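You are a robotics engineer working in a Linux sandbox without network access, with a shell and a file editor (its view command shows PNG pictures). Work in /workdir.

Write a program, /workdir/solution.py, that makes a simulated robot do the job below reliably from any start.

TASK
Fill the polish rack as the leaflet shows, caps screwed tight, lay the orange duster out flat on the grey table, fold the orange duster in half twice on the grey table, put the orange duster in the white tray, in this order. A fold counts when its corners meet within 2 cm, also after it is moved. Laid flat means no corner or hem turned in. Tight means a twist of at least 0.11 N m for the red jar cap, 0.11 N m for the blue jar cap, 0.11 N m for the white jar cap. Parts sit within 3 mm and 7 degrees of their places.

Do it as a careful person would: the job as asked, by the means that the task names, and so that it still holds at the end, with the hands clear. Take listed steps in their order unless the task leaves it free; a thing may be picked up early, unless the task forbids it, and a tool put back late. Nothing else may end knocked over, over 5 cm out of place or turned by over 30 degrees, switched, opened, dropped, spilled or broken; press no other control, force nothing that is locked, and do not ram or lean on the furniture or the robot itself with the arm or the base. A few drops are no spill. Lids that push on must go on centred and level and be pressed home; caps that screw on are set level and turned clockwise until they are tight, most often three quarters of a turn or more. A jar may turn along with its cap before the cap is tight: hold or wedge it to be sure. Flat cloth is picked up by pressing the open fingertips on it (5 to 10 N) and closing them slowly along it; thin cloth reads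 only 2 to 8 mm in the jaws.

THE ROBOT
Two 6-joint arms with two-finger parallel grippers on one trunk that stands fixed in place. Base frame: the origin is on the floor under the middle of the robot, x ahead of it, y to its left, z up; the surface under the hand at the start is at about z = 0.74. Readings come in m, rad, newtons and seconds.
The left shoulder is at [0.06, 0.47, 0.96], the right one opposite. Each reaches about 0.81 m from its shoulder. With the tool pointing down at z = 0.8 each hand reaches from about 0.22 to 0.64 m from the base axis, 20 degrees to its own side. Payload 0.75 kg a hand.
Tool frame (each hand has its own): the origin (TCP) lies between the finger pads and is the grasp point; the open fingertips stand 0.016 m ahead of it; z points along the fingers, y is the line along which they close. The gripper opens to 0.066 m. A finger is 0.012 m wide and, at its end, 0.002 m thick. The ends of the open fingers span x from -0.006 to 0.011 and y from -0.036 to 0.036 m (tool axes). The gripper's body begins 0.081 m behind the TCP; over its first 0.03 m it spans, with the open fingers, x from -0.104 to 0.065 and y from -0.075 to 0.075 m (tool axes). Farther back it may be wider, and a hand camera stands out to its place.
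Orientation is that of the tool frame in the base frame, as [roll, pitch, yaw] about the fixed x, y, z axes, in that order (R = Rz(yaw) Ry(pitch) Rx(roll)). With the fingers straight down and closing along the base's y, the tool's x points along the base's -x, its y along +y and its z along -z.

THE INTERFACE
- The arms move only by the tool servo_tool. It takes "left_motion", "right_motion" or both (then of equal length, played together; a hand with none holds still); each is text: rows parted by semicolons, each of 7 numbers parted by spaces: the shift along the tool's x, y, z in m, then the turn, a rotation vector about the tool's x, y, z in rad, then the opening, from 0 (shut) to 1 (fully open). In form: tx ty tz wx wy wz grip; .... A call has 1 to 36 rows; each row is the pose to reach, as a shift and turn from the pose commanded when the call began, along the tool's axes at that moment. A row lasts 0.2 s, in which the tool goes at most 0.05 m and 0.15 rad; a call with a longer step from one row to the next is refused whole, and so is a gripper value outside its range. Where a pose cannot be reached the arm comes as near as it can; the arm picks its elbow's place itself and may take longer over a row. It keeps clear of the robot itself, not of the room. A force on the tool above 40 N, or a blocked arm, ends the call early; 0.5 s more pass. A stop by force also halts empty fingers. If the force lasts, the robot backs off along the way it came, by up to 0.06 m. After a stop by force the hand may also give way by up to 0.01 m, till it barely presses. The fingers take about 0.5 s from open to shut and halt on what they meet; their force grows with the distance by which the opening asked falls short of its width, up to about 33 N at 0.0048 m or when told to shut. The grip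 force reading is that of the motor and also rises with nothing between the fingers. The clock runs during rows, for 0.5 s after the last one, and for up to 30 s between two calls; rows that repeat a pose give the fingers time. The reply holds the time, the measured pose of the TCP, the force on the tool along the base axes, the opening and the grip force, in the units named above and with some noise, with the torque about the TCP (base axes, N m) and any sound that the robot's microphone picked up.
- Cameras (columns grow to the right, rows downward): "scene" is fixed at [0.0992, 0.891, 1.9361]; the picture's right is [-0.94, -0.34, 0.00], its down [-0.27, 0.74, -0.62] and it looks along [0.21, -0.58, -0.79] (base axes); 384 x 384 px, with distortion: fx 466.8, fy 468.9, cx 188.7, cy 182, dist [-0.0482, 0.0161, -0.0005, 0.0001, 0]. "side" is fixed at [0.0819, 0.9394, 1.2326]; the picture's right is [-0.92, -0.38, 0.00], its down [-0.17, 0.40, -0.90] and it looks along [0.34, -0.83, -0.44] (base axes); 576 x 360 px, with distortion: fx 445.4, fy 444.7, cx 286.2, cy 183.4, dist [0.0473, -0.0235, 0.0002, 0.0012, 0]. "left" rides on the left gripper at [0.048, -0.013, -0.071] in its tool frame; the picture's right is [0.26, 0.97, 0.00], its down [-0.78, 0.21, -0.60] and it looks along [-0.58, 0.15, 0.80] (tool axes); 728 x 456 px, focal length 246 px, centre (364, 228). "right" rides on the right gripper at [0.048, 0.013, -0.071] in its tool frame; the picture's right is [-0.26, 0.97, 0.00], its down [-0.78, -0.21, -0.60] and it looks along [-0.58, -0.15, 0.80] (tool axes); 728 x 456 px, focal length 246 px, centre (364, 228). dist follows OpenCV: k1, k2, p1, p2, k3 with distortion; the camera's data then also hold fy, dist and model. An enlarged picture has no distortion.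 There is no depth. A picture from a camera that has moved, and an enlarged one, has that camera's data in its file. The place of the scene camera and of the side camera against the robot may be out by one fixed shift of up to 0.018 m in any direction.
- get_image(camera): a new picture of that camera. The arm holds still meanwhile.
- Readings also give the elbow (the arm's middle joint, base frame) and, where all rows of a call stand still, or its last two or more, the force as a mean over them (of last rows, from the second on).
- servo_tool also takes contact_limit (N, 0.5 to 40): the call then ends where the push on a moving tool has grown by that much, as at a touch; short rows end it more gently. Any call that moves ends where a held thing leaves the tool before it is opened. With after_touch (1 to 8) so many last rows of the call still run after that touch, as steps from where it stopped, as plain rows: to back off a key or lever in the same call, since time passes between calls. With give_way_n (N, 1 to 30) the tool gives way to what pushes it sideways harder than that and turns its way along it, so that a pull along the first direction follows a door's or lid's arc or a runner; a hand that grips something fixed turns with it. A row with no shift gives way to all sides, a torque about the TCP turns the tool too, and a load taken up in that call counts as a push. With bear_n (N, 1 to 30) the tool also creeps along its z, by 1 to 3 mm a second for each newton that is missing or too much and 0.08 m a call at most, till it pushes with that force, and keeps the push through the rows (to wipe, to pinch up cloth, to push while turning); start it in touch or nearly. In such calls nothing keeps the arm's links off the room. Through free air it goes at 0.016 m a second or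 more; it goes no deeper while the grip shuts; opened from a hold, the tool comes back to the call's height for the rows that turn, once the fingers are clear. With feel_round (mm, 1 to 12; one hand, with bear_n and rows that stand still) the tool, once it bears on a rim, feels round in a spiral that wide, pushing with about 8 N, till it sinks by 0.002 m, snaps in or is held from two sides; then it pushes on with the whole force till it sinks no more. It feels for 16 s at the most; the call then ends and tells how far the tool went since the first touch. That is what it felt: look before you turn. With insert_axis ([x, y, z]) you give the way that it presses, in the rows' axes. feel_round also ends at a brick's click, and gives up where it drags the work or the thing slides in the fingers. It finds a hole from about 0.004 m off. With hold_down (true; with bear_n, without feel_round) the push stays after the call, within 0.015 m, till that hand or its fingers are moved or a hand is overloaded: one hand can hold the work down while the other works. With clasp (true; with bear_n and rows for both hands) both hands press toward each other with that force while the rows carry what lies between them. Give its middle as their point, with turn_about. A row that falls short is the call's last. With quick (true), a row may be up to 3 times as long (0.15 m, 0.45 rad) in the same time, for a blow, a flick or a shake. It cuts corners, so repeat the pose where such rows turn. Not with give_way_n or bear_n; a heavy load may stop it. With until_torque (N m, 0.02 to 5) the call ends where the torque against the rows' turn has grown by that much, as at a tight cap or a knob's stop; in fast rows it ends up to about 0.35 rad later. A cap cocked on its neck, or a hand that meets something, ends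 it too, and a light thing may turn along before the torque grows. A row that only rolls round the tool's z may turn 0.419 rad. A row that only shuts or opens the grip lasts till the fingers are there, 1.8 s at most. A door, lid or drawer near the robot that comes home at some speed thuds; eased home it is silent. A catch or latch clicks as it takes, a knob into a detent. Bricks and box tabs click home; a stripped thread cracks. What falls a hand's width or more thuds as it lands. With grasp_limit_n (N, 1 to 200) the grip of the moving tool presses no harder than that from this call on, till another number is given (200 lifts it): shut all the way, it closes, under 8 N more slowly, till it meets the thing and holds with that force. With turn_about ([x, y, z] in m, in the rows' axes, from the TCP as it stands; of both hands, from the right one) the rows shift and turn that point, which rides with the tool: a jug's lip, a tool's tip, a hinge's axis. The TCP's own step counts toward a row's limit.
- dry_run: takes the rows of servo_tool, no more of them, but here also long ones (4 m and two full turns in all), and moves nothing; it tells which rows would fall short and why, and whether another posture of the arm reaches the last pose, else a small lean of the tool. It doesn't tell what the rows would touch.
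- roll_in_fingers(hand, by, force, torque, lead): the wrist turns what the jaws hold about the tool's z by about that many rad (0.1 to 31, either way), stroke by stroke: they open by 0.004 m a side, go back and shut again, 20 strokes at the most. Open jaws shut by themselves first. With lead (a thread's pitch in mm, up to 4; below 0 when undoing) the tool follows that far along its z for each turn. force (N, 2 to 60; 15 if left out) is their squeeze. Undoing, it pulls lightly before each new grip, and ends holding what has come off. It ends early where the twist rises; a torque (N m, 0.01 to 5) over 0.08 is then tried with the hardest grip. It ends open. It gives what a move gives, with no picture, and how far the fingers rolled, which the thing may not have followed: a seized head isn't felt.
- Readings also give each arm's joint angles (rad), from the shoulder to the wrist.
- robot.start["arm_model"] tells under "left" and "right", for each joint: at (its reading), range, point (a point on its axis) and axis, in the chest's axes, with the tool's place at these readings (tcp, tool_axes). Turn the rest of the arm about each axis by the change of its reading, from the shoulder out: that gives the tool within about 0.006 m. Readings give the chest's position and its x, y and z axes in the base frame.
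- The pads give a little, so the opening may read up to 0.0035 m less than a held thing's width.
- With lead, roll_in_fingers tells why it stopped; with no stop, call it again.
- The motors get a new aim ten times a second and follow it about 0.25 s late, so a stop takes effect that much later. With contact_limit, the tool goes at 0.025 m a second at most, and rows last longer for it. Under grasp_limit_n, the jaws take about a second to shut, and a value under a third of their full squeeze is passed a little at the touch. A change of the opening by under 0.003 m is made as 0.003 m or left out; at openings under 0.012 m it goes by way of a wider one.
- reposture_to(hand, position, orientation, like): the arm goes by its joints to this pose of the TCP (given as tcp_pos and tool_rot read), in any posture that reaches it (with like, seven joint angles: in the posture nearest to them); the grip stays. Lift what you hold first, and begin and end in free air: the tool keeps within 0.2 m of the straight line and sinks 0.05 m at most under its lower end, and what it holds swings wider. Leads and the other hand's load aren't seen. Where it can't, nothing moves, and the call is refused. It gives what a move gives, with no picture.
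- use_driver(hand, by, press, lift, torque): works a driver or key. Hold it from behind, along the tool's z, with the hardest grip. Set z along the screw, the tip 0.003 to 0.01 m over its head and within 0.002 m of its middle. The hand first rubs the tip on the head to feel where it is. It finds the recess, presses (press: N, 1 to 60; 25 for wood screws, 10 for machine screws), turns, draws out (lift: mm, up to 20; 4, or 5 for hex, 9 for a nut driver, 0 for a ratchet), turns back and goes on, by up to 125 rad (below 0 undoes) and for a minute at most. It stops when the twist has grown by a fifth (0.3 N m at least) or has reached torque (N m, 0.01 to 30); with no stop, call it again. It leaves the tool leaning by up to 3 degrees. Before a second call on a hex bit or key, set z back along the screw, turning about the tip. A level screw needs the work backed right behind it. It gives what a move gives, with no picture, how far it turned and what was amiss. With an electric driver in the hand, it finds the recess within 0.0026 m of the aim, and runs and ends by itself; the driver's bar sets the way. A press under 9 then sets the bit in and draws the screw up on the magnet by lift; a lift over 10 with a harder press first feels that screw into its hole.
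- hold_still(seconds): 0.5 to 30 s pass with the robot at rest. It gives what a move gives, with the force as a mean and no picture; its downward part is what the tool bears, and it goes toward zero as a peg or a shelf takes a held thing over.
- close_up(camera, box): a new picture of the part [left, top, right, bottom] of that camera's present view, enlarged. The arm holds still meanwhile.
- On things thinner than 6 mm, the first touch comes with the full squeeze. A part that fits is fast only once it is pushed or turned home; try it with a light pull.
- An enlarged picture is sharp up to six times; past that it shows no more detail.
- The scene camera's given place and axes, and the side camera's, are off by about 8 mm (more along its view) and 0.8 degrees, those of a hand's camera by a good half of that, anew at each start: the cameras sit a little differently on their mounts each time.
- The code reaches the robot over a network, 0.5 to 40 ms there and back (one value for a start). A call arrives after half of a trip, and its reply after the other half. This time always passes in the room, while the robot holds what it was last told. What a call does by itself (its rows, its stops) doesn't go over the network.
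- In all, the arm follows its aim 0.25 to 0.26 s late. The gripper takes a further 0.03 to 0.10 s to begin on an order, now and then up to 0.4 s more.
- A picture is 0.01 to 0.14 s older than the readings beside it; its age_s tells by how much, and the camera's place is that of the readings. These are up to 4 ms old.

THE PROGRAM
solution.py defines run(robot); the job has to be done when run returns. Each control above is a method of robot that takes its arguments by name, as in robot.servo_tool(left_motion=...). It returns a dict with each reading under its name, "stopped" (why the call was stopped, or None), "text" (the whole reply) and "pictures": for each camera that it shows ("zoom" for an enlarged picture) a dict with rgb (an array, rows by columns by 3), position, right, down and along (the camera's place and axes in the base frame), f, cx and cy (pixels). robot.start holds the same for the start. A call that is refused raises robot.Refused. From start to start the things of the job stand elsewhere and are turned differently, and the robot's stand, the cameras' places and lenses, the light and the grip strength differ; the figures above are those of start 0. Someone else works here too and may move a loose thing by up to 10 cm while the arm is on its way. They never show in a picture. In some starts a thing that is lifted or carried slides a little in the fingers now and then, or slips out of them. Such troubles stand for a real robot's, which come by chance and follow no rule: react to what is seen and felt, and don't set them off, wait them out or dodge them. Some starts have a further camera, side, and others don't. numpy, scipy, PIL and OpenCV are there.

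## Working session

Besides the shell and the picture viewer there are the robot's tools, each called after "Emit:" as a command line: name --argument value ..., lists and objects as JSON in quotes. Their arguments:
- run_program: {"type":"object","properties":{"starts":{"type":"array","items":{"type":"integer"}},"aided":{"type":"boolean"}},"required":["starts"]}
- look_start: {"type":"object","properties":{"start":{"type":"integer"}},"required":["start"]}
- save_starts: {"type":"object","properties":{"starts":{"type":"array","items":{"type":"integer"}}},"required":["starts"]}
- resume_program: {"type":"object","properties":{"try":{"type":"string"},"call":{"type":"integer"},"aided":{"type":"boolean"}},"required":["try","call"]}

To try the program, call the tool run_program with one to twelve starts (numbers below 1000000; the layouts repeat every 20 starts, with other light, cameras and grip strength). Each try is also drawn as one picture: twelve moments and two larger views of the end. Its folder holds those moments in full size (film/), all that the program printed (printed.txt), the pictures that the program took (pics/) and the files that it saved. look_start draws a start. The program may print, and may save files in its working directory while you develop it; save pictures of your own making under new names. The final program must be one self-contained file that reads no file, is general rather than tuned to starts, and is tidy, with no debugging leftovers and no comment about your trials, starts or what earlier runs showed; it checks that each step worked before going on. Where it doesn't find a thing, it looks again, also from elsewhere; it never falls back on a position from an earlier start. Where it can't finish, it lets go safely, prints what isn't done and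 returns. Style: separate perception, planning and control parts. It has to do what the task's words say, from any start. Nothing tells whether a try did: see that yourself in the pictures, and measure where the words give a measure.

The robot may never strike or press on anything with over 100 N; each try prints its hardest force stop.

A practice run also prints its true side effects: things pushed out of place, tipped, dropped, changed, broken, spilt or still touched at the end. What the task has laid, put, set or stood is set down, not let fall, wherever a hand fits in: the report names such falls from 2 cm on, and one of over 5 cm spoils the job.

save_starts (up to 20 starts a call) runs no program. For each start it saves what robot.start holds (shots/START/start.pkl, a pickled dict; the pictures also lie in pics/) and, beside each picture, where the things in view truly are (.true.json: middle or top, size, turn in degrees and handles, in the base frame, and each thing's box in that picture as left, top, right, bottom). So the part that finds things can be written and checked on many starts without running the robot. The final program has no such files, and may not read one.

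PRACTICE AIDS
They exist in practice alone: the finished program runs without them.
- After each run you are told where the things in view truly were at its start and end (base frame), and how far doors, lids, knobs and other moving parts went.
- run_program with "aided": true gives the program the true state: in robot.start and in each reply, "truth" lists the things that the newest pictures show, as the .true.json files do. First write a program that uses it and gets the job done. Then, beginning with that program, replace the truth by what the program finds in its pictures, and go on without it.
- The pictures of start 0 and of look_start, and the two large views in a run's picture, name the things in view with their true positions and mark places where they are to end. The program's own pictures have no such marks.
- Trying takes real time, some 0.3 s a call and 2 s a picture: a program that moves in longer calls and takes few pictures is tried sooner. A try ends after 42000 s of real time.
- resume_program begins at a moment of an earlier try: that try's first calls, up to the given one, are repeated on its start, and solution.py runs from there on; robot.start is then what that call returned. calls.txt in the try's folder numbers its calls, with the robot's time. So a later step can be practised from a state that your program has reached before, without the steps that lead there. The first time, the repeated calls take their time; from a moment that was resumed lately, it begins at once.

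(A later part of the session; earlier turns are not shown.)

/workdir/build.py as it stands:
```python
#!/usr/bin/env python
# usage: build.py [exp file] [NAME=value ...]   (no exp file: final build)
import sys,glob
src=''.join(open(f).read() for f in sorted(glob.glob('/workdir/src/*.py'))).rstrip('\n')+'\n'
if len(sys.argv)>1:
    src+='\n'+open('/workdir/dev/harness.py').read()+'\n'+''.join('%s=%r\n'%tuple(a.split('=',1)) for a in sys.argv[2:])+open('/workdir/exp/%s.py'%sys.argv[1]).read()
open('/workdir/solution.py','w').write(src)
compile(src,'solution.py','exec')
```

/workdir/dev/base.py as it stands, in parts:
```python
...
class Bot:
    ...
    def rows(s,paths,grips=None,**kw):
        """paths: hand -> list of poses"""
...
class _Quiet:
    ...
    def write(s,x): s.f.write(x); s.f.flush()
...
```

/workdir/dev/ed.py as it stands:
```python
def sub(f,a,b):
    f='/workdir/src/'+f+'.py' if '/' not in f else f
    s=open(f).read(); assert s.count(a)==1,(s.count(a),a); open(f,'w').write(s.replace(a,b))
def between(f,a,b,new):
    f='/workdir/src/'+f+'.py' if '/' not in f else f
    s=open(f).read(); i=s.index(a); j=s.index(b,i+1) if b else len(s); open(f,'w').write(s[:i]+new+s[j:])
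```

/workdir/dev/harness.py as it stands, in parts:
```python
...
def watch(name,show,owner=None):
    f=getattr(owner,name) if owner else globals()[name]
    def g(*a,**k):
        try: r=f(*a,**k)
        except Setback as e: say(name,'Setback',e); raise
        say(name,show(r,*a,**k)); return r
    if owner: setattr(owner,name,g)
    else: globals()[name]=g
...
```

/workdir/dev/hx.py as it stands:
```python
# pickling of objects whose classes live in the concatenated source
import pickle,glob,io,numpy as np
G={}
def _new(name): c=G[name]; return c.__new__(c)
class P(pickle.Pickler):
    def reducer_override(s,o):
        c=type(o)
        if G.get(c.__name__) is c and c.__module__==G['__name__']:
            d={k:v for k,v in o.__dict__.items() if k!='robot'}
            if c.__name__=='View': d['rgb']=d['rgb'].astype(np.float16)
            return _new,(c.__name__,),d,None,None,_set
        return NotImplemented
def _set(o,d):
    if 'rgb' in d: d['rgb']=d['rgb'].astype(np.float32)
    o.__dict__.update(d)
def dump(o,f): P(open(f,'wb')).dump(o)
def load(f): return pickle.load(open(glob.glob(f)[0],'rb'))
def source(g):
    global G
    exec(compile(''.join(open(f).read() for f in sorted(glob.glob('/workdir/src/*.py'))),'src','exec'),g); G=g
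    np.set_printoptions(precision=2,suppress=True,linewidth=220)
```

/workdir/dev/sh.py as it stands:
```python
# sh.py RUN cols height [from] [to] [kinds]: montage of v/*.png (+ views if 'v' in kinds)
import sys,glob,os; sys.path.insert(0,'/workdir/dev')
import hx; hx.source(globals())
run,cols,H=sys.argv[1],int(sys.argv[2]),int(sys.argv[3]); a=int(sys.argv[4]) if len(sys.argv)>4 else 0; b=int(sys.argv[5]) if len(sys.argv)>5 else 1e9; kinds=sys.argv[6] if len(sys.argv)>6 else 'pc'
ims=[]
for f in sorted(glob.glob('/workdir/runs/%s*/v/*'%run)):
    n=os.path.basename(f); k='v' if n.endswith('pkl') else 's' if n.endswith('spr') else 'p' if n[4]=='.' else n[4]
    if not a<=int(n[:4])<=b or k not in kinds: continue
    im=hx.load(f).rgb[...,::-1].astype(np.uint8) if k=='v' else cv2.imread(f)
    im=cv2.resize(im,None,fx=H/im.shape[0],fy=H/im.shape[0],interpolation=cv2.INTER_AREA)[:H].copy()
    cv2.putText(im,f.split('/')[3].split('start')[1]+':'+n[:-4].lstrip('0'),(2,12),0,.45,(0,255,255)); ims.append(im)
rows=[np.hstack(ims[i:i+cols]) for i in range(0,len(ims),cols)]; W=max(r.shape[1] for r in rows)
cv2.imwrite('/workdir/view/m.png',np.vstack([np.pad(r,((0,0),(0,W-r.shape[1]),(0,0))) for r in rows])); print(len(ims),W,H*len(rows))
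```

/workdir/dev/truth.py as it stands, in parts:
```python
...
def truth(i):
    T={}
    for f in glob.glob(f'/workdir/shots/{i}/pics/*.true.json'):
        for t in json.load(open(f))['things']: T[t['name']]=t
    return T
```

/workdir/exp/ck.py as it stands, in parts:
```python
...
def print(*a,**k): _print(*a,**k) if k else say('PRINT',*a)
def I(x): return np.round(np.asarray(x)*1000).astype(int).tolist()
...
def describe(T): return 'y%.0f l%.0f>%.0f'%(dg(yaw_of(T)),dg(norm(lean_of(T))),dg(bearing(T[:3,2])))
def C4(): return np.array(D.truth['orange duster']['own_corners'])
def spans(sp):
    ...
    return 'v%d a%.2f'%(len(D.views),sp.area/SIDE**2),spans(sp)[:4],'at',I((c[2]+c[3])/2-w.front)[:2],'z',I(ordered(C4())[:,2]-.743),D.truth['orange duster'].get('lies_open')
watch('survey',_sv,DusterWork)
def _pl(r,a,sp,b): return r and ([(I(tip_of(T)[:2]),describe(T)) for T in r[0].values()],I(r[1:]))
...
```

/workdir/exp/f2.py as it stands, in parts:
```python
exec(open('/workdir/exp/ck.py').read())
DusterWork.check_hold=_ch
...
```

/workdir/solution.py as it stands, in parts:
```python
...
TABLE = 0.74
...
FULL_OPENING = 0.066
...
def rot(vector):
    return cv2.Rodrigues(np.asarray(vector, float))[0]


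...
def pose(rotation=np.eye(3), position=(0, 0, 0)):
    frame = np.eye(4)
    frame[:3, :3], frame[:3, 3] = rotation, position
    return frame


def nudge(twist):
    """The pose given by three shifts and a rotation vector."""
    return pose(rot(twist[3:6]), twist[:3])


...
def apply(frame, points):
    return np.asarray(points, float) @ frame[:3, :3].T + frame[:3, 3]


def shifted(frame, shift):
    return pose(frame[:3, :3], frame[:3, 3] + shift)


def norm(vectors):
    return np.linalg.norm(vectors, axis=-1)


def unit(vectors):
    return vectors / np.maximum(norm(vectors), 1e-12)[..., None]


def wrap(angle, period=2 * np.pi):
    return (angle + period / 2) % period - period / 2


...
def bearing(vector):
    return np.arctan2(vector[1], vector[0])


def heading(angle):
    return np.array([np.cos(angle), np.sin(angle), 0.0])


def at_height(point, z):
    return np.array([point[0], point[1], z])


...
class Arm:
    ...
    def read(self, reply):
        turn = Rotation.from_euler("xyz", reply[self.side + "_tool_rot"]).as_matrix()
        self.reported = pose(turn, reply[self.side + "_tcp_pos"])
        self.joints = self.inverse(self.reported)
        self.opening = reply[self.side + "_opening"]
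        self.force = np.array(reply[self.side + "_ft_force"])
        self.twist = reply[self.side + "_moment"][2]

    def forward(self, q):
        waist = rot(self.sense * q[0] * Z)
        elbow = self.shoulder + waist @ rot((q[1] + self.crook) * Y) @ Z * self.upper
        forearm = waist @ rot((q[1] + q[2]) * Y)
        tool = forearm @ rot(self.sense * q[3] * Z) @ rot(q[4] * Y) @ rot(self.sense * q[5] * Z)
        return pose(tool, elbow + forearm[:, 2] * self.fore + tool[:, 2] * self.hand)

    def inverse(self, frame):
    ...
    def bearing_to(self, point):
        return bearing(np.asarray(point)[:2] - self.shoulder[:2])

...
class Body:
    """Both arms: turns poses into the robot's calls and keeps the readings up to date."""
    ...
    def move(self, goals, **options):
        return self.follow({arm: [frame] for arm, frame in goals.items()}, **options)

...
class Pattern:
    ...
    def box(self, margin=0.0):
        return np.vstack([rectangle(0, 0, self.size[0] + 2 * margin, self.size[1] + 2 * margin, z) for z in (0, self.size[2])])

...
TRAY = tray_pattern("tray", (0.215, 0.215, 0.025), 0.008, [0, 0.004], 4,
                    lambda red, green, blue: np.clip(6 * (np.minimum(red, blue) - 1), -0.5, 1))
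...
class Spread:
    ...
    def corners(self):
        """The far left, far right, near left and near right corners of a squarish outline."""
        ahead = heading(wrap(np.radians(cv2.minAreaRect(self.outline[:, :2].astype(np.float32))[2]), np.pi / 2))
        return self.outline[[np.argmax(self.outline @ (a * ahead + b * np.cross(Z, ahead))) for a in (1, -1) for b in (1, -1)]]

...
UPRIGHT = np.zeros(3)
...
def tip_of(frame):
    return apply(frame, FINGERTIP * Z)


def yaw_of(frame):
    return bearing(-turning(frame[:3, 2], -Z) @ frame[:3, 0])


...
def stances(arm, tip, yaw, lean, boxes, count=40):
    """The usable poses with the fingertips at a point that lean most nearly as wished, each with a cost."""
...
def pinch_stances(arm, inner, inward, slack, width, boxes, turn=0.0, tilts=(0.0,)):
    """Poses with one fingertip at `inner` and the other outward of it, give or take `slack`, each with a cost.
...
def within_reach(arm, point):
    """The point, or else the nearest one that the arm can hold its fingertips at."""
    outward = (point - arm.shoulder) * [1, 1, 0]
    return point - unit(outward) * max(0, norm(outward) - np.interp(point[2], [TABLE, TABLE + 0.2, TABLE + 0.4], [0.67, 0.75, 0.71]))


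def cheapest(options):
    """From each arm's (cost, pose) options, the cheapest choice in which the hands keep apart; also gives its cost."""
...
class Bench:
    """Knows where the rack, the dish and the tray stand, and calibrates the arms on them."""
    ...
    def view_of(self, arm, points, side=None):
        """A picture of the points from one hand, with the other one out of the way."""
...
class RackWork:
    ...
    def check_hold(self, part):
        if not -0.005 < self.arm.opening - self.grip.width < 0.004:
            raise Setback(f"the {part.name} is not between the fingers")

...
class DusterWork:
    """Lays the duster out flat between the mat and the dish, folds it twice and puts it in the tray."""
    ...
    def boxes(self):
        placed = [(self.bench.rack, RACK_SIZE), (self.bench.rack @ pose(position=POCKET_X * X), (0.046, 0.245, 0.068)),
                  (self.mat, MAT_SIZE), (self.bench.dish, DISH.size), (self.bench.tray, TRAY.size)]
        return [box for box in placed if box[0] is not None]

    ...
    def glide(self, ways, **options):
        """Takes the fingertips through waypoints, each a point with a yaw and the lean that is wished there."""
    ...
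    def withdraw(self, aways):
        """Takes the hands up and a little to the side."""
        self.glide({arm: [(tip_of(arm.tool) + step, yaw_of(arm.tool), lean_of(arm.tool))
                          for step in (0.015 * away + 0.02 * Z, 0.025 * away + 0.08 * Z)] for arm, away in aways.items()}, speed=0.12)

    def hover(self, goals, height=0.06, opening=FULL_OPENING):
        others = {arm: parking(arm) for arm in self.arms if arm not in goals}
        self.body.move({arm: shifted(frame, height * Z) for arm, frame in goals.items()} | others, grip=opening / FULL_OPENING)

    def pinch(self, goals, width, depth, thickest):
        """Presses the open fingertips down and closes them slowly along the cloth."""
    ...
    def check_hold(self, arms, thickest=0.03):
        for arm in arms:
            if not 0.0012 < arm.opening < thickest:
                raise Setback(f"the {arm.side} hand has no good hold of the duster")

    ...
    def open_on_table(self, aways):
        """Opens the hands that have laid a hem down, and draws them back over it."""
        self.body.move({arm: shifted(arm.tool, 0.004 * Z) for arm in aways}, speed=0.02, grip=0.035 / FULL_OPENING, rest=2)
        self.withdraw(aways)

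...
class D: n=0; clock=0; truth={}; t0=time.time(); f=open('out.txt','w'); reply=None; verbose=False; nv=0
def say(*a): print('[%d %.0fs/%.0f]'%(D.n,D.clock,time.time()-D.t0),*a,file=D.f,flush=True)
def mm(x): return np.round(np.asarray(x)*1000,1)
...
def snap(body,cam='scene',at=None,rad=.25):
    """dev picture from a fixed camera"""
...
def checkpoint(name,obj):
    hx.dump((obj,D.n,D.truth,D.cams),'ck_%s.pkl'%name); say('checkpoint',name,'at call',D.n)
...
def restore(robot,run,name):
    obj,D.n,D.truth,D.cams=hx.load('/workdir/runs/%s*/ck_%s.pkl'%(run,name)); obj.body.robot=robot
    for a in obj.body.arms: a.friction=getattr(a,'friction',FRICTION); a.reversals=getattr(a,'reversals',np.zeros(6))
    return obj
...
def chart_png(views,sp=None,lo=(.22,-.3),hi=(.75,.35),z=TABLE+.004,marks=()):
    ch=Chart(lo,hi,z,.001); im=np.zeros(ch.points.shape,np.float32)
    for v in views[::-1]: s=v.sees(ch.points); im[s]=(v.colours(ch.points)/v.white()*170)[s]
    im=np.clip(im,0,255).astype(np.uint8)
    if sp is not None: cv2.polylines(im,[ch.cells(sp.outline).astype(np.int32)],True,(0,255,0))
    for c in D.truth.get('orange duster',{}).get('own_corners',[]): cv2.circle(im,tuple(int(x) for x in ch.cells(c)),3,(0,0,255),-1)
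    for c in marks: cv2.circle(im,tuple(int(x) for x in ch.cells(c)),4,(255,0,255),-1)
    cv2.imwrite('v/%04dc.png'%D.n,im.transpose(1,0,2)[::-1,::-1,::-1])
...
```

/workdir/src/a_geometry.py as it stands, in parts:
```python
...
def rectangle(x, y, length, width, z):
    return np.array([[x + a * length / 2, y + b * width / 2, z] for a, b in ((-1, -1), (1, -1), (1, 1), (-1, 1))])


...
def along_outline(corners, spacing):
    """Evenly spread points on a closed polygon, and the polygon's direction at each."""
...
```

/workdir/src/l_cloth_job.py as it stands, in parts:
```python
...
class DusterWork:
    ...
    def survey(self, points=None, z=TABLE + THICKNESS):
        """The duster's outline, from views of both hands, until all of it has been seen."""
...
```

```bash
cd /workdir
cat > exp/g1.py <<'E'
exec(open('/workdir/exp/ck.py').read())
DusterWork.check_hold=_ch
def _sv(sp,w,*a,**k): return ''
def offs(tag,hand=1):
    C=C4()[D.order]; d=C-C[0]; t=D.truth['orange duster']; r=unit((C.mean(0)-t['centre'])*[1,1,0]); out=rot(-hand*np.pi/4*Z)@r; side=rot(hand*np.pi/4*Z)@r
    say('OFFS',tag,'out',I(d@out)[1:],'side',I(d@side)[1:],'z',I(C[:,2]-.743),'MAX',I(norm(C[:,None]-C).max()),I(norm((C[:,None]-C)[...,:2]).max()),'top',t['top_z'])
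def edge_point(sp,q,inward):
    t=np.cross(Z,inward); P=sp.outline; P=P[(np.abs((P-q)@t)<.006)&(norm((P-q)[:,:2])<.035)]; return P.mean(0)
def refresh(w,at,rad=.15): snap(w.body,'side',at,rad)
def take(w,sp,where='diag',tilt=.28,width=.056,inner=.048,along=.035,depth=.004):
    arm=w.right; FL,FR,NL,NR=sp.corners(); away=unit(FR+FL-NR-NL); left=np.cross(Z,away)
    if where=='diag': inward=unit(left-away); q=FR
    elif where=='right': inward=left; q=edge_point(sp,FR-along*away,inward)
    else: inward=-away; q=edge_point(sp,FR+along*left,inward)
    G=cheapest({arm:pinch_stances(arm,at_height(q+inner*inward,TABLE+.01),inward,0,width,w.boxes(),wrap(-bearing(inward)),(tilt,))})[0]; w.hover(G); say(describe(G[arm]))
    w.pinch(G,width,depth,.03); yaw=yaw_of(arm.tool); p=at_height(tip_of(arm.tool),TABLE); o=arm.opening
    refresh(w,p+.03*inward+.02*Z,.13); C=C4()[D.order]-tip_of(arm.tool); say('pinched in',I(C@inward),'z',I(C[:,2]))
    w.glide({arm:[(p+d*inward+z*Z,yaw,l*inward) for d,z,l in((.005,.04,tilt),(.03,.1,tilt),(.07,.17,.2),(.09,.23,.2))]},speed=.1); w.check_hold([arm])
    refresh(w,p+.08*inward+.15*Z,.19); C=C4()[D.order]-tip_of(arm.tool); say('open',mm([o,arm.opening]),'lifted in',I(C@inward),'z',I(C[:,2]))
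    return inward,yaw
def to_tray(w,inward,yaw,where,lean=.7,endz=.026):
    arm=w.right; T=w.bench.tray; c=at_height(T[:3,3],TABLE); b=wrap(bearing(T[:3,0]),np.pi/2)
    if where=='diag': b=wrap(b+np.pi/4-.4,np.pi/2)+.4; back,L=.085,.18
    else: back,L=.055,.125
    u=heading(b); yaw+=wrap(b-bearing(inward)); end=c-back*u+(where!='diag')*(where=='right' or -1)*.025*np.cross(u,Z)
    w.glide({arm:[(within_reach(arm,end+.75*L*u+(L+.05)*Z),yaw,.3*u)]},speed=.15,rest=2)
    w.glide({arm:[(within_reach(arm,end+d*L*u+(endz+z*L)*Z),yaw,l*lean*u) for d,z,l in((.8,.9,.45),(.7,.7,.6),(.5,.5,.75),(.25,.25,.9),(0,0,1))]},speed=.1)
    refresh(w,c,.17); say('end',describe(arm.tool),mm(arm.opening))
    w.open_on_table({arm:-u}); v=w.bench.view_of(arm,apply(T,TRAY.box())); offs('tray'); chart_png([v],None,c[:2]-.15,c[:2]+.15,TABLE+.015); refresh(w,c,.15)
E
cat > exp/k1.py <<'E'
exec(open('/workdir/exp/g1.py').read())
def main(robot):
    w=restore(robot,'063_start431','f2'); D.order=w.order; offs('start'); k=eval("dict(%s)"%P)
    inward,yaw=take(w,w.sp,**k); to_tray(w,inward,yaw,k.get('where','diag'))
E
./build.py k1 "P=where='diag',inner=.052,width=.06,tilt=.25"; tail -3 solution.py | head -2; grep -n "^P *=" solution.py; python - <<'E'
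import sys; sys.path.insert(0,'/workdir/dev'); import hx; hx.source(globals())
o=hx.load('/workdir/runs/063_start431/ck_f2.pkl') if 0 else hx.load('/workdir/runs/063*/ck_f2.pkl')
print(o[2]['orange duster'])
E
ls runs | tail -3; cat l.sh
```

```text
def main(robot):
    w=restore(robot,'063_start431','f2'); D.order=w.order; offs('start'); k=eval("dict(%s)"%P)
2101:P="where='diag',inner=.052,width=.06,tilt=.25"
{'name': 'orange duster', 'centre': [0.387, -0.083, 0.752], 'corners': [[0.314, -0.021, 0.753], [0.313, -0.146, 0.754], [0.46, -0.149, 0.762], [0.451, -0.012, 0.749]], 'top_z': 0.778, 'own_corners': [[0.453, -0.131, 0.762], [0.46, -0.149, 0.762], [0.45, -0.144, 0.747], [0.442, -0.145, 0.743]], 'lies_open': 0.28}
062_start431
063_start431
064_start431
#!/bin/bash
# l.sh RUN [from-pattern]: compact log, optionally from the first line matching a pattern
for f in /workdir/runs/$1*/out.txt; do echo "== $(basename $(dirname $f))"; sed -E 's/array//g; s/np\.float64//g; s/ [0-9]+s\/[0-9]+\]//; s/[(),\x27]//g; s/ +/ /g; s/\[ /[/g; s/^\[//' $f | awk -v p="$2" 'p==""||$0~p{on=1} on'; done
```

Emit:
resume_program --try "063_start431" --call 190 --aided true

```text
start 431: the program ran to its end; ended at 500 s after 19 calls; force stops 0; side effects: wash tub was pushed out of place; picture: runs/065_start431/film.png
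truly, at the start (base frame, m): coarse compound jar middle [0.485, 0.348, 0.773], turned -90.0 degrees; fine compound jar middle [0.485, 0.286, 0.773], turned -90.0 degrees; finish compound jar middle [0.356, 0.437, 0.77], turned 83.0 degrees; rough sanding block middle [0.45, 0.193, 0.774], turned -90.0 degrees; smooth sanding block middle [0.45, 0.239, 0.774], turned -90.0 degrees; red jar cap middle [0.415, 0.286, 0.753], turned 90.0 degrees; blue jar cap middle [0.415, 0.41, 0.753], turned 90.0 degrees; white jar cap middle [0.415, 0.348, 0.753], turned 90.0 degrees; orange duster middle [0.405, -0.29, 0.764], its own corners [[0.418, -0.272, 0.747], [0.478, -0.351, 0.75], [0.454, -0.255, 0.789], [0.313, -0.179, 0.782]], 32% lying open; grey table top [0.648, -0.005, 0.74], turned -90.0 degrees; linen tray top [0.695, -0.361, 0.744], turned -99.0 degrees; blue dish middle [0.432, -0.297, 0.755], turned -90.0 degrees; hard rubber board middle [0.51, 0.305, 0.743], turned -90.0 degrees; beech polish rack middle [0.58, 0.305, 0.759], turned -90.0 degrees; white tray middle [0.695, -0.361, 0.752], turned -99.0 degrees
truly, at the end (base frame, m): coarse compound jar middle [0.485, 0.348, 0.773], turned -90.0 degrees; fine compound jar middle [0.485, 0.286, 0.773], turned -90.0 degrees; finish compound jar middle [0.356, 0.437, 0.77], turned 83.0 degrees; rough sanding block middle [0.45, 0.193, 0.774], turned -90.0 degrees; smooth sanding block middle [0.45, 0.239, 0.774], turned -90.0 degrees; red jar cap middle [0.415, 0.286, 0.753], turned 90.0 degrees; blue jar cap middle [0.415, 0.41, 0.753], turned 90.0 degrees; white jar cap middle [0.415, 0.348, 0.753], turned 90.0 degrees; orange duster middle [0.678, -0.357, 0.757], its own corners [[0.616, -0.433, 0.762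], [0.601, -0.435, 0.758], [0.608, -0.416, 0.747], [0.714, -0.435, 0.751]], 31% lying open; grey table top [0.648, -0.005, 0.74], turned -90.0 degrees; linen tray top [0.695, -0.361, 0.744], turned -99.0 degrees; white tray middle [0.695, -0.361, 0.752], turned -99.0 degrees; blue dish middle [0.431, -0.355, 0.755], turned -91.0 degrees; hard rubber board middle [0.51, 0.305, 0.743], turned -90.0 degrees
```

```bash
cd /workdir && ./l.sh 065 && python dev/sh.py 065 5 260
```

```text
== 065_start431
190 OFFS start out [-1 5 -14] side [8 18 12] z [0 4 19 19] MAX 26 19 top 0.778
192 y46 l14>136
196 call servo_tool {grasp_limit_n: 200} stopped in row 5 right hand: the held thing left the tool; the commanded pose is now the measured one []
198 pinched in [-6 -8 -13 -7] z [-1 6 29 22]
200 open [8.2 7.8] lifted in [-6 -6 -11 -5] z [1 7 30 22]
203 end y-54 l37>40 7.0
208 OFFS tray out [98 110 94] side [-45 -28 -26] z [8 4 15 19] MAX 113 113 top 0.781
5 1932 260
```

View /workdir/view/m.png

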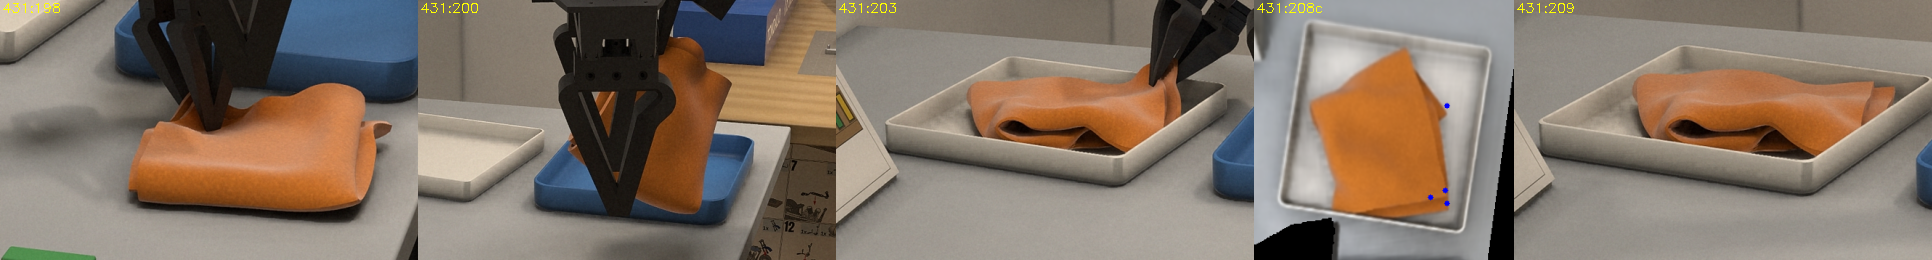

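```bash
cd /workdir
cat >> exp/g1.py <<'E'
def grab(w,sp,where,tilt=.6,width=.06,inset=.014,depth=.002,along=0,arm=None,thick=.03):
    """where: vertex / s1 (fold-1 spine) / s2 (fold-2 spine)"""
    arm=arm or w.right; C=C4()[D.order].mean(0); cs=sp.corners(); v=cs[np.argmax(norm((cs-C)[:,:2]))]; c=cs.mean(0); r=unit((c-v)*[1,1,0])
    if where=='vertex': inward=r; P=sp.outline; q=P[np.argmin(P@r)]; q=v+((q-v)@r)*r
    else: inward=rot((1 if where=='s1' else -1)*np.pi/4*Z)@r; t=unit(r-(r@inward)*inward); q=edge_point(sp,v+(.065+along)*t,inward)
    G=cheapest({arm:pinch_stances(arm,at_height(q+(inset+width/2)*inward,TABLE+.02),inward,0,width,w.boxes(),wrap(-bearing(inward)),(tilt,tilt-.1,tilt-.2))})[0]; w.hover(G); say(describe(G[arm]))
    w.pinch(G,width,depth,thick); yaw=yaw_of(arm.tool); p=at_height(tip_of(arm.tool),TABLE); o=arm.opening
    refresh(w,p+.04*inward+.02*Z,.14); offs('pinched'); L=.18 if where=='vertex' else .13
    w.glide({arm:[(p+d*L*inward+z*Z,yaw,l*inward) for d,z,l in((0,.045,tilt),(.2,.55*L+.02,tilt),(.45,L+.02,tilt),(.55,L+.06,tilt))]},speed=.1,rest=2); w.check_hold([arm])
    refresh(w,tip_of(arm.tool)-.08*Z,.19); say('open',mm([o,arm.opening]))
    return inward,yaw
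def place(w,inward,yaw,where,lean=.6,endz=.026,at=None,b=None,arm=None):
    arm=arm or w.right; T=w.bench.tray; c=at_height(T[:3,3] if at is None else at,TABLE); diag=where=='vertex'
    if b is None:
        b=wrap(bearing(T[:3,0]),np.pi/2)
        if diag: b=wrap(b+np.pi/4+.3,np.pi/2)-.3
    back,L=(.085,.18) if diag else (.06,.125)
    u=heading(b); yaw+=wrap(b-bearing(inward)); end=c-back*u; endz-=.004*(at is not None)
    w.glide({arm:[(within_reach(arm,end+1.05*L*u+(L+.05)*Z),yaw,lean*u)]},speed=.15,rest=2)
    w.glide({arm:[(within_reach(arm,end+d*L*u+(endz+z*L)*Z),yaw,lean*u) for d,z in((1.05,.9),(.85,.68),(.55,.45),(.27,.22),(0,0))]},speed=.1)
    refresh(w,c,.17); say('end',describe(arm.tool),mm(arm.opening))
    w.open_on_table({arm:-u}); sp=w.survey(along_outline(rectangle(*c[:2],.2,.2,TABLE),.04)[0],TABLE+.012) if at is not None else None
    if sp is None: v=w.bench.view_of(arm,apply(T,TRAY.box())); chart_png([v],None,c[:2]-.15,c[:2]+.15,TABLE+.015)
    offs('laid'); refresh(w,c,.15); return sp
E
sed -i 's/^def _sv(sp,w,\*a,\*\*k): return .*/def _sv(*a,**k): return ""/' exp/g1.py
python - <<'E'
import re
s=open('/workdir/exp/ck.py').read()
s=s.replace("watch('survey',_sv,DusterWork)","watch('survey',lambda *a,**k:_sv(*a,**k),DusterWork)")
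open('/workdir/exp/ck.py','w').write(s)
E
cat > exp/k2.py <<'E'
exec(open('/workdir/exp/g1.py').read())
def main(robot):
    w=restore(robot,'063_start431','f2'); D.order=w.order; offs('start'); k=eval("dict(%s)"%P); lean=k.pop('lean',k.get('tilt',.6))
    inward,yaw=grab(w,w.sp,**k); place(w,inward,yaw,k['where'],lean)
E
./build.py k2 "P=where='vertex',tilt=.6,inset=.02"
```

```text
(no output)
```

Emit:
resume_program --try "063_start431" --call 190 --aided true

```text
start 431: the program ran to its end; ended at 499 s after 17 calls; force stops 0; side effects: wash tub was pushed out of place; picture: runs/066_start431/film.png
truly, at the start (base frame, m): coarse compound jar middle [0.485, 0.348, 0.773], turned -90.0 degrees; fine compound jar middle [0.485, 0.286, 0.773], turned -90.0 degrees; finish compound jar middle [0.356, 0.437, 0.77], turned 83.0 degrees; rough sanding block middle [0.45, 0.193, 0.774], turned -90.0 degrees; smooth sanding block middle [0.45, 0.239, 0.774], turned -90.0 degrees; red jar cap middle [0.415, 0.286, 0.753], turned 90.0 degrees; blue jar cap middle [0.415, 0.41, 0.753], turned 90.0 degrees; white jar cap middle [0.415, 0.348, 0.753], turned 90.0 degrees; orange duster middle [0.405, -0.29, 0.764], its own corners [[0.418, -0.272, 0.747], [0.478, -0.351, 0.75], [0.454, -0.255, 0.789], [0.313, -0.179, 0.782]], 32% lying open; grey table top [0.648, -0.005, 0.74], turned -90.0 degrees; linen tray top [0.695, -0.361, 0.744], turned -99.0 degrees; blue dish middle [0.432, -0.297, 0.755], turned -90.0 degrees; hard rubber board middle [0.51, 0.305, 0.743], turned -90.0 degrees; beech polish rack middle [0.58, 0.305, 0.759], turned -90.0 degrees; white tray middle [0.695, -0.361, 0.752], turned -99.0 degrees
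truly, at the end (base frame, m): coarse compound jar middle [0.485, 0.348, 0.773], turned -90.0 degrees; fine compound jar middle [0.485, 0.286, 0.773], turned -90.0 degrees; finish compound jar middle [0.356, 0.437, 0.77], turned 83.0 degrees; rough sanding block middle [0.45, 0.193, 0.774], turned -90.0 degrees; smooth sanding block middle [0.45, 0.239, 0.774], turned -90.0 degrees; red jar cap middle [0.415, 0.286, 0.753], turned 90.0 degrees; blue jar cap middle [0.415, 0.41, 0.753], turned 90.0 degrees; white jar cap middle [0.415, 0.348, 0.753], turned 90.0 degrees; orange duster middle [0.695, -0.348, 0.756], its own corners [[0.741, -0.404, 0.765], [0.74, -0.432, 0.769], [0.756, -0.426, 0.754], [0.767, -0.404, 0.748]], 29% lying open; grey table top [0.648, -0.005, 0.74], turned -90.0 degrees; linen tray top [0.695, -0.361, 0.744], turned -99.0 degrees; white tray middle [0.695, -0.361, 0.752], turned -99.0 degrees; blue dish middle [0.431, -0.355, 0.755], turned -91.0 degrees
```

```bash
cd /workdir && ./l.sh 066 && python dev/sh.py 066 5 260
```

```text
== 066_start431
190 OFFS start out [-1 5 -14] side [8 18 12] z [0 4 19 19] MAX 26 19 top 0.778
192 y48 l34>-42
197 OFFS pinched out [-1 5 -15] side [8 17 10] z [0 4 20 19] MAX 27 21 top 0.783
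199 open [7.4 7.4]
202 end y36 l32>-47 7.0
206 OFFS laid out [23 31 3] side [-9 -24 -26] z [5 11 26 22] MAX 44 39 top 0.786
5 1932 260
```

View /workdir/view/m.png

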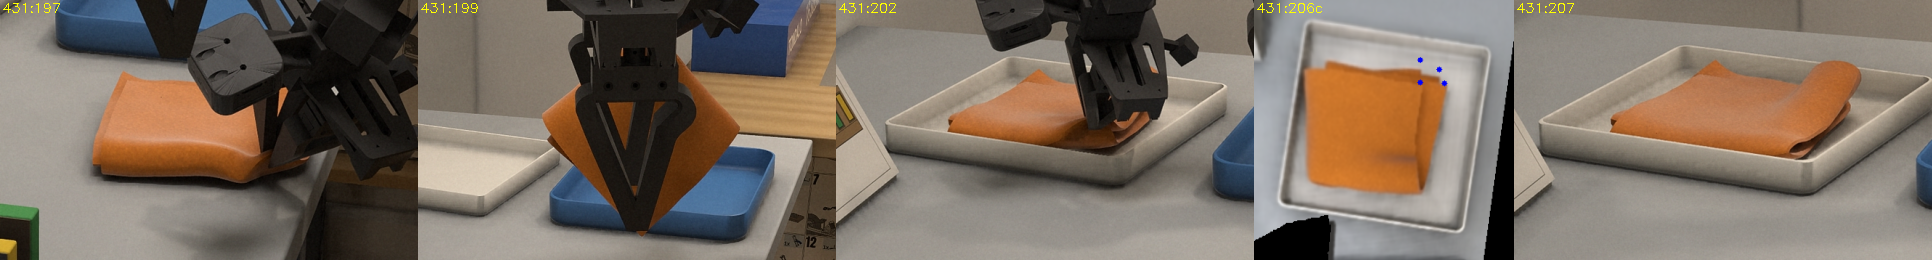

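```bash
cd /workdir
python - <<'E'
exec(open('/workdir/dev/ed.py').read())
f='/workdir/exp/g1.py'
s=open(f).read()
s=s.replace("def grab(w,","""def raw(w,tag,u,at=None,rad=.17):
    refresh(w,tip_of(w.right.tool)-.05*Z+.05*u if at is None else at,rad); C=C4()[D.order]; d=(C-C[0])[1:]; t=np.cross(Z,u)
    say(tag,'u',I(d@u),'t',I(d@t),'z',I(d[:,2]),'from tip',I([(C[0]-tip_of(w.right.tool))@a for a in (u,t,Z)]))
def grab(w,""")
s=s.replace("refresh(w,p+.04*inward+.02*Z,.14); offs('pinched');","raw(w,'pinched',inward,p+.04*inward+.02*Z,.14);")
s=s.replace("refresh(w,tip_of(arm.tool)-.08*Z,.19); say('open'","raw(w,'lifted',inward); say('open'")
s=s.replace("""    w.glide({arm:[(within_reach(arm,end+d*L*u+(endz+z*L)*Z),yaw,lean*u) for d,z in((1.05,.9),(.85,.68),(.55,.45),(.27,.22),(0,0))]},speed=.1)
    refresh(w,c,.17); say('end'""","""    raw(w,'arrived',u)
    for part in (((1.05,.9),(.85,.68),(.55,.45)),((.27,.22),(0,0))):
        w.glide({arm:[(within_reach(arm,end+d*L*u+(endz+z*L)*Z),yaw,lean*u) for d,z in part]},speed=.1); raw(w,'laying',u,c+.03*Z)
    say('end'""")
s=s.replace("offs('laid'); refresh(w,c,.15); return sp","offs('laid'); raw(w,'laid',u,c,.15); return sp")
open(f,'w').write(s)
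E
./build.py k2 "P=where='s1',tilt=.8,inset=.014,width=.05"
```

```text
(no output)
```

Emit:
resume_program --try "063_start431" --call 190 --aided true

```text
start 431: the program ran to its end; ended at 462 s after 0 calls; force stops 0; side effects: wash tub was pushed out of place; picture: runs/067_start431/film.png
truly, at the start (base frame, m): coarse compound jar middle [0.485, 0.348, 0.773], turned -90.0 degrees; fine compound jar middle [0.485, 0.286, 0.773], turned -90.0 degrees; finish compound jar middle [0.356, 0.437, 0.77], turned 83.0 degrees; rough sanding block middle [0.45, 0.193, 0.774], turned -90.0 degrees; smooth sanding block middle [0.45, 0.239, 0.774], turned -90.0 degrees; red jar cap middle [0.415, 0.286, 0.753], turned 90.0 degrees; blue jar cap middle [0.415, 0.41, 0.753], turned 90.0 degrees; white jar cap middle [0.415, 0.348, 0.753], turned 90.0 degrees; orange duster middle [0.405, -0.29, 0.764], its own corners [[0.418, -0.272, 0.747], [0.478, -0.351, 0.75], [0.454, -0.255, 0.789], [0.313, -0.179, 0.782]], 32% lying open; grey table top [0.648, -0.005, 0.74], turned -90.0 degrees; linen tray top [0.695, -0.361, 0.744], turned -99.0 degrees; blue dish middle [0.432, -0.297, 0.755], turned -90.0 degrees; hard rubber board middle [0.51, 0.305, 0.743], turned -90.0 degrees; beech polish rack middle [0.58, 0.305, 0.759], turned -90.0 degrees; white tray middle [0.695, -0.361, 0.752], turned -99.0 degrees
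truly, at the end (base frame, m): coarse compound jar middle [0.485, 0.348, 0.773], turned -90.0 degrees; fine compound jar middle [0.485, 0.286, 0.773], turned -90.0 degrees; finish compound jar middle [0.356, 0.437, 0.77], turned 83.0 degrees; rough sanding block middle [0.45, 0.193, 0.774], turned -90.0 degrees; smooth sanding block middle [0.45, 0.239, 0.774], turned -90.0 degrees; red jar cap middle [0.415, 0.286, 0.753], turned 90.0 degrees; blue jar cap middle [0.415, 0.41, 0.753], turned 90.0 degrees; white jar cap middle [0.415, 0.348, 0.753], turned 90.0 degrees; orange duster middle [0.387, -0.083, 0.752], its own corners [[0.453, -0.131, 0.762], [0.46, -0.149, 0.762], [0.45, -0.144, 0.747], [0.442, -0.145, 0.743]], 28% lying open; grey table top [0.648, -0.005, 0.74], turned -90.0 degrees; linen tray top [0.695, -0.361, 0.744], turned -99.0 degrees; blue dish middle [0.431, -0.355, 0.755], turned -91.0 degrees; hard rubber board middle [0.51, 0.305, 0.743], turned -90.0 degrees; beech polish rack middle [0.58, 0.305, 0.759], turned -90.0 degrees; white tray middle [0.695, -0.361, 0.752], turned -99.0 degrees
```

```bash
cd /workdir && ./l.sh 067 && python dev/sh.py 067 4 260
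```

```text
== 067_start431
190 OFFS start out [-1 5 -14] side [8 18 12] z [0 4 19 19] MAX 26 19 top 0.778
190 EXC Setbackthe right hand cannot pinch at [0.3 -0.1 0.8] [main 2105 grab 38 pinch_stances 1333]Traceback (most recent call last):
  File "/workdir/dev/sh.py", line 12, in <module>
    rows=[np.hstack(ims[i:i+cols]) for i in range(0,len(ims),cols)]; W=max(r.shape[1] for r in rows)
                                                                       ~~~^^^^^^^^^^^^^^^^^^^^^^^^^^
ValueError: max() iterable argument is empty
```

View /workdir/view/m.png

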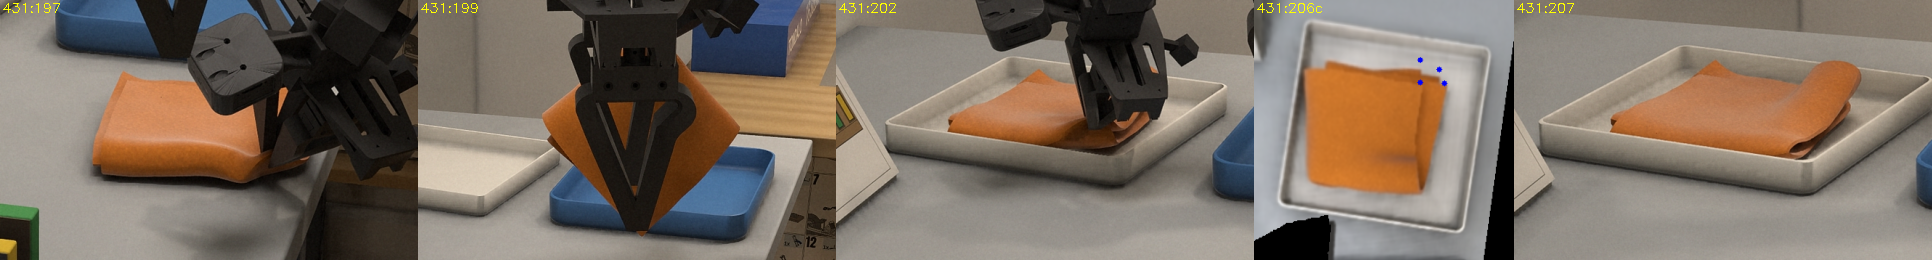

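```bash
cd /workdir && cat dev/hx.py && cat > dev/dry.py <<'E'
"""offline kinematic dry run of the dev build: python dev/dry.py START"""
import sys,os,types
st=sys.argv[1] if len(sys.argv)>1 else '431'
d='/tmp/dry_start'+st; os.makedirs(d,exist_ok=True); os.chdir(d)
G={'__name__':'sol'}; exec(compile(open('/workdir/solution.py').read(),'solution.py','exec'),G); globals().update({k:v for k,v in G.items() if k[:2]!='__'})
def play(s,routes,grip=None,**k):
    for a,r in routes.items():
        a.joints=r[-1]; a.reported=a.forward(r[-1])
        if grip is not None: a.grip=grip; a.opening=max(.005,grip*FULL_OPENING)
def servo(s,rows,**k):
    for a,t in rows.items(): a.grip=t[-1][6]; a.opening=max(.005,a.grip*FULL_OPENING); a.reported=a.reported@nudge(np.array(t[-1])); a.joints=a.inverse(a.reported)
    return {'stopped':None}
Body.play=play; Body.servo=servo
class Stop(BaseException): pass
def look(*a,**k): raise Stop('look')
Body.look=look
G['snap']=G['chart_png']=lambda *a,**k:None
DusterWork.survey=lambda w,*a,**k:w.sp
Bench.view_of=lambda *a,**k:None
G['say']=lambda *a:a and str(a[0]).startswith(('EXC','y','end','dry')) and sys.stdout.write(' '.join(map(str,a))+'\n')
G['DRY']=True
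G['run'](types.SimpleNamespace(start={},Refused=KeyError)); print('dry run done')
E
cat >> exp/g1.py <<'E'
DRY=False
def shove(w,sp,to,turn=0,arm=None,press=.004):
    arm=arm or w.right; c=at_height(sp.corners().mean(0),TABLE+.016); to=at_height(to,TABLE+.016); yaw=arm.bearing_to((c+to)/2)-turn/2
    G=cheapest({arm:stances(arm,c,yaw,UPRIGHT,w.boxes(),1)})[0]; w.hover(G,.04,.05); w.body.move({arm:shifted(G[arm],.008*Z)},speed=.08,rest=1); w.body.move({arm:shifted(G[arm],-press*Z)},speed=.03,rest=1,pressing=True)
    say('press z',I(tip_of(arm.tool)[2]-TABLE),arm.force)
    w.glide({arm:[(c+s*(to-c)-press*Z,yaw+s*turn,UPRIGHT) for s in(.25,.5,.75,1)]},speed=.08,pressing=True); say('press z',I(tip_of(arm.tool)[2]-TABLE),arm.force); w.withdraw({arm:UPRIGHT})
    if DRY:
        R=pose(rot(turn*Z),to-rot(turn*Z)@c); sp.outline=apply(R,sp.outline); t=D.truth['orange duster']; t['own_corners']=apply(R,t['own_corners']); return sp
    sp=w.survey(along_outline(rectangle(*to[:2],.2,.2,TABLE),.04)[0],TABLE+.012); offs('shoved'); return sp
E
cat > exp/k2.py <<'E'
exec(open('/workdir/exp/g1.py').read())
def main(robot):
    w=restore(robot,'063_start431','f2'); D.order=w.order; offs('start'); k=eval("dict(%s)"%P); lean=k.pop('lean',k.get('tilt',.6))
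    w.sp=shove(w,w.sp,k.pop('to',[.49,-.09]),k.pop('turn',0)); checkpoint('shoved',w)
    inward,yaw=grab(w,w.sp,**k); place(w,inward,yaw,k['where'],lean)
E
./build.py k2 "P=where='s1',tilt=.8,inset=.014,width=.05,turn=.6"; python dev/dry.py 431
```

```text
# pickling of objects whose classes live in the concatenated source
import pickle,glob,io,numpy as np
G={}
def _new(name): c=G[name]; return c.__new__(c)
class P(pickle.Pickler):
    def reducer_override(s,o):
        c=type(o)
        if G.get(c.__name__) is c and c.__module__==G['__name__']:
            d={k:v for k,v in o.__dict__.items() if k!='robot'}
            if c.__name__=='View': d['rgb']=d['rgb'].astype(np.float16)
            return _new,(c.__name__,),d,None,None,_set
        return NotImplemented
def _set(o,d):
    if 'rgb' in d: d['rgb']=d['rgb'].astype(np.float32)
    o.__dict__.update(d)
def dump(o,f): P(open(f,'wb')).dump(o)
def load(f): return pickle.load(open(glob.glob(f)[0],'rb'))
def source(g):
    global G
    exec(compile(''.join(open(f).read() for f in sorted(glob.glob('/workdir/src/*.py'))),'src','exec'),g); G=g
    np.set_printoptions(precision=2,suppress=True,linewidth=220)
y127 l44>14
end y81 l41>-10 5.0
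```

Emit:
resume_program --try "063_start431" --call 190 --aided true

```text
start 431: the program ran to its end; ended at 515 s after 31 calls; force stops 0; side effects: wash tub was pushed out of place; picture: runs/068_start431/film.png
truly, at the start (base frame, m): coarse compound jar middle [0.485, 0.348, 0.773], turned -90.0 degrees; fine compound jar middle [0.485, 0.286, 0.773], turned -90.0 degrees; finish compound jar middle [0.356, 0.437, 0.77], turned 83.0 degrees; rough sanding block middle [0.45, 0.193, 0.774], turned -90.0 degrees; smooth sanding block middle [0.45, 0.239, 0.774], turned -90.0 degrees; red jar cap middle [0.415, 0.286, 0.753], turned 90.0 degrees; blue jar cap middle [0.415, 0.41, 0.753], turned 90.0 degrees; white jar cap middle [0.415, 0.348, 0.753], turned 90.0 degrees; orange duster middle [0.405, -0.29, 0.764], its own corners [[0.418, -0.272, 0.747], [0.478, -0.351, 0.75], [0.454, -0.255, 0.789], [0.313, -0.179, 0.782]], 32% lying open; grey table top [0.648, -0.005, 0.74], turned -90.0 degrees; linen tray top [0.695, -0.361, 0.744], turned -99.0 degrees; blue dish middle [0.432, -0.297, 0.755], turned -90.0 degrees; hard rubber board middle [0.51, 0.305, 0.743], turned -90.0 degrees; beech polish rack middle [0.58, 0.305, 0.759], turned -90.0 degrees; white tray middle [0.695, -0.361, 0.752], turned -99.0 degrees
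truly, at the end (base frame, m): coarse compound jar middle [0.485, 0.348, 0.773], turned -90.0 degrees; fine compound jar middle [0.485, 0.286, 0.773], turned -90.0 degrees; finish compound jar middle [0.356, 0.437, 0.77], turned 83.0 degrees; rough sanding block middle [0.45, 0.193, 0.774], turned -90.0 degrees; smooth sanding block middle [0.45, 0.239, 0.774], turned -90.0 degrees; red jar cap middle [0.415, 0.286, 0.753], turned 90.0 degrees; blue jar cap middle [0.415, 0.41, 0.753], turned 90.0 degrees; white jar cap middle [0.415, 0.348, 0.753], turned 90.0 degrees; orange duster middle [0.689, -0.347, 0.757], its own corners [[0.759, -0.397, 0.768], [0.769, -0.405, 0.769], [0.759, -0.403, 0.753], [0.726, -0.396, 0.746]], 28% lying open; grey table top [0.648, -0.005, 0.74], turned -90.0 degrees; linen tray top [0.695, -0.361, 0.744], turned -99.0 degrees; white tray middle [0.695, -0.361, 0.752], turned -99.0 degrees; blue dish middle [0.431, -0.355, 0.755], turned -91.0 degrees
```

```bash
cd /workdir && ./l.sh 068 && python dev/sh.py 068 4 260
```

```text
== 068_start431
190 OFFS start out [-1 5 -14] side [8 18 12] z [0 4 19 19] MAX 26 19 top 0.778
194 press z 15 [2.2 1.9 5.7]
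195 press z 15 [-13.3 -10.2 3.9]
200 survey 
200 OFFS shoved out [-1 5 -13] side [9 19 12] z [0 4 19 19] MAX 27 19 top 0.775
200 checkpoint shoved at call 200
202 y125 l44>12
208 pinched u [9 19 11] t [0 -5 14] z [4 19 20] from tip [114 -67 -12]
210 lifted u [20 30 35] t [-5 -14 -6] z [2 4 23] from tip [2 -28 -139]
210 open [7.8 7. ]
212 arrived u [18 28 33] t [-2 -10 -4] z [1 3 22] from tip [4 -20 -138]
214 laying u [32 38 31] t [-7 -12 -3] z [11 30 28] from tip [69 -22 -69]
216 laying u [34 43 32] t [-2 -2 4] z [7 23 22] from tip [103 -26 -24]
216 end y81 l42>-10 7.0
220 OFFS laid out [10 13 4] side [32 42 33] z [3 10 26 25] MAX 50 44 top 0.781
221 laid u [34 44 33] t [-2 -2 4] z [7 23 22] from tip [137 -49 -320]
7 1672 520
```

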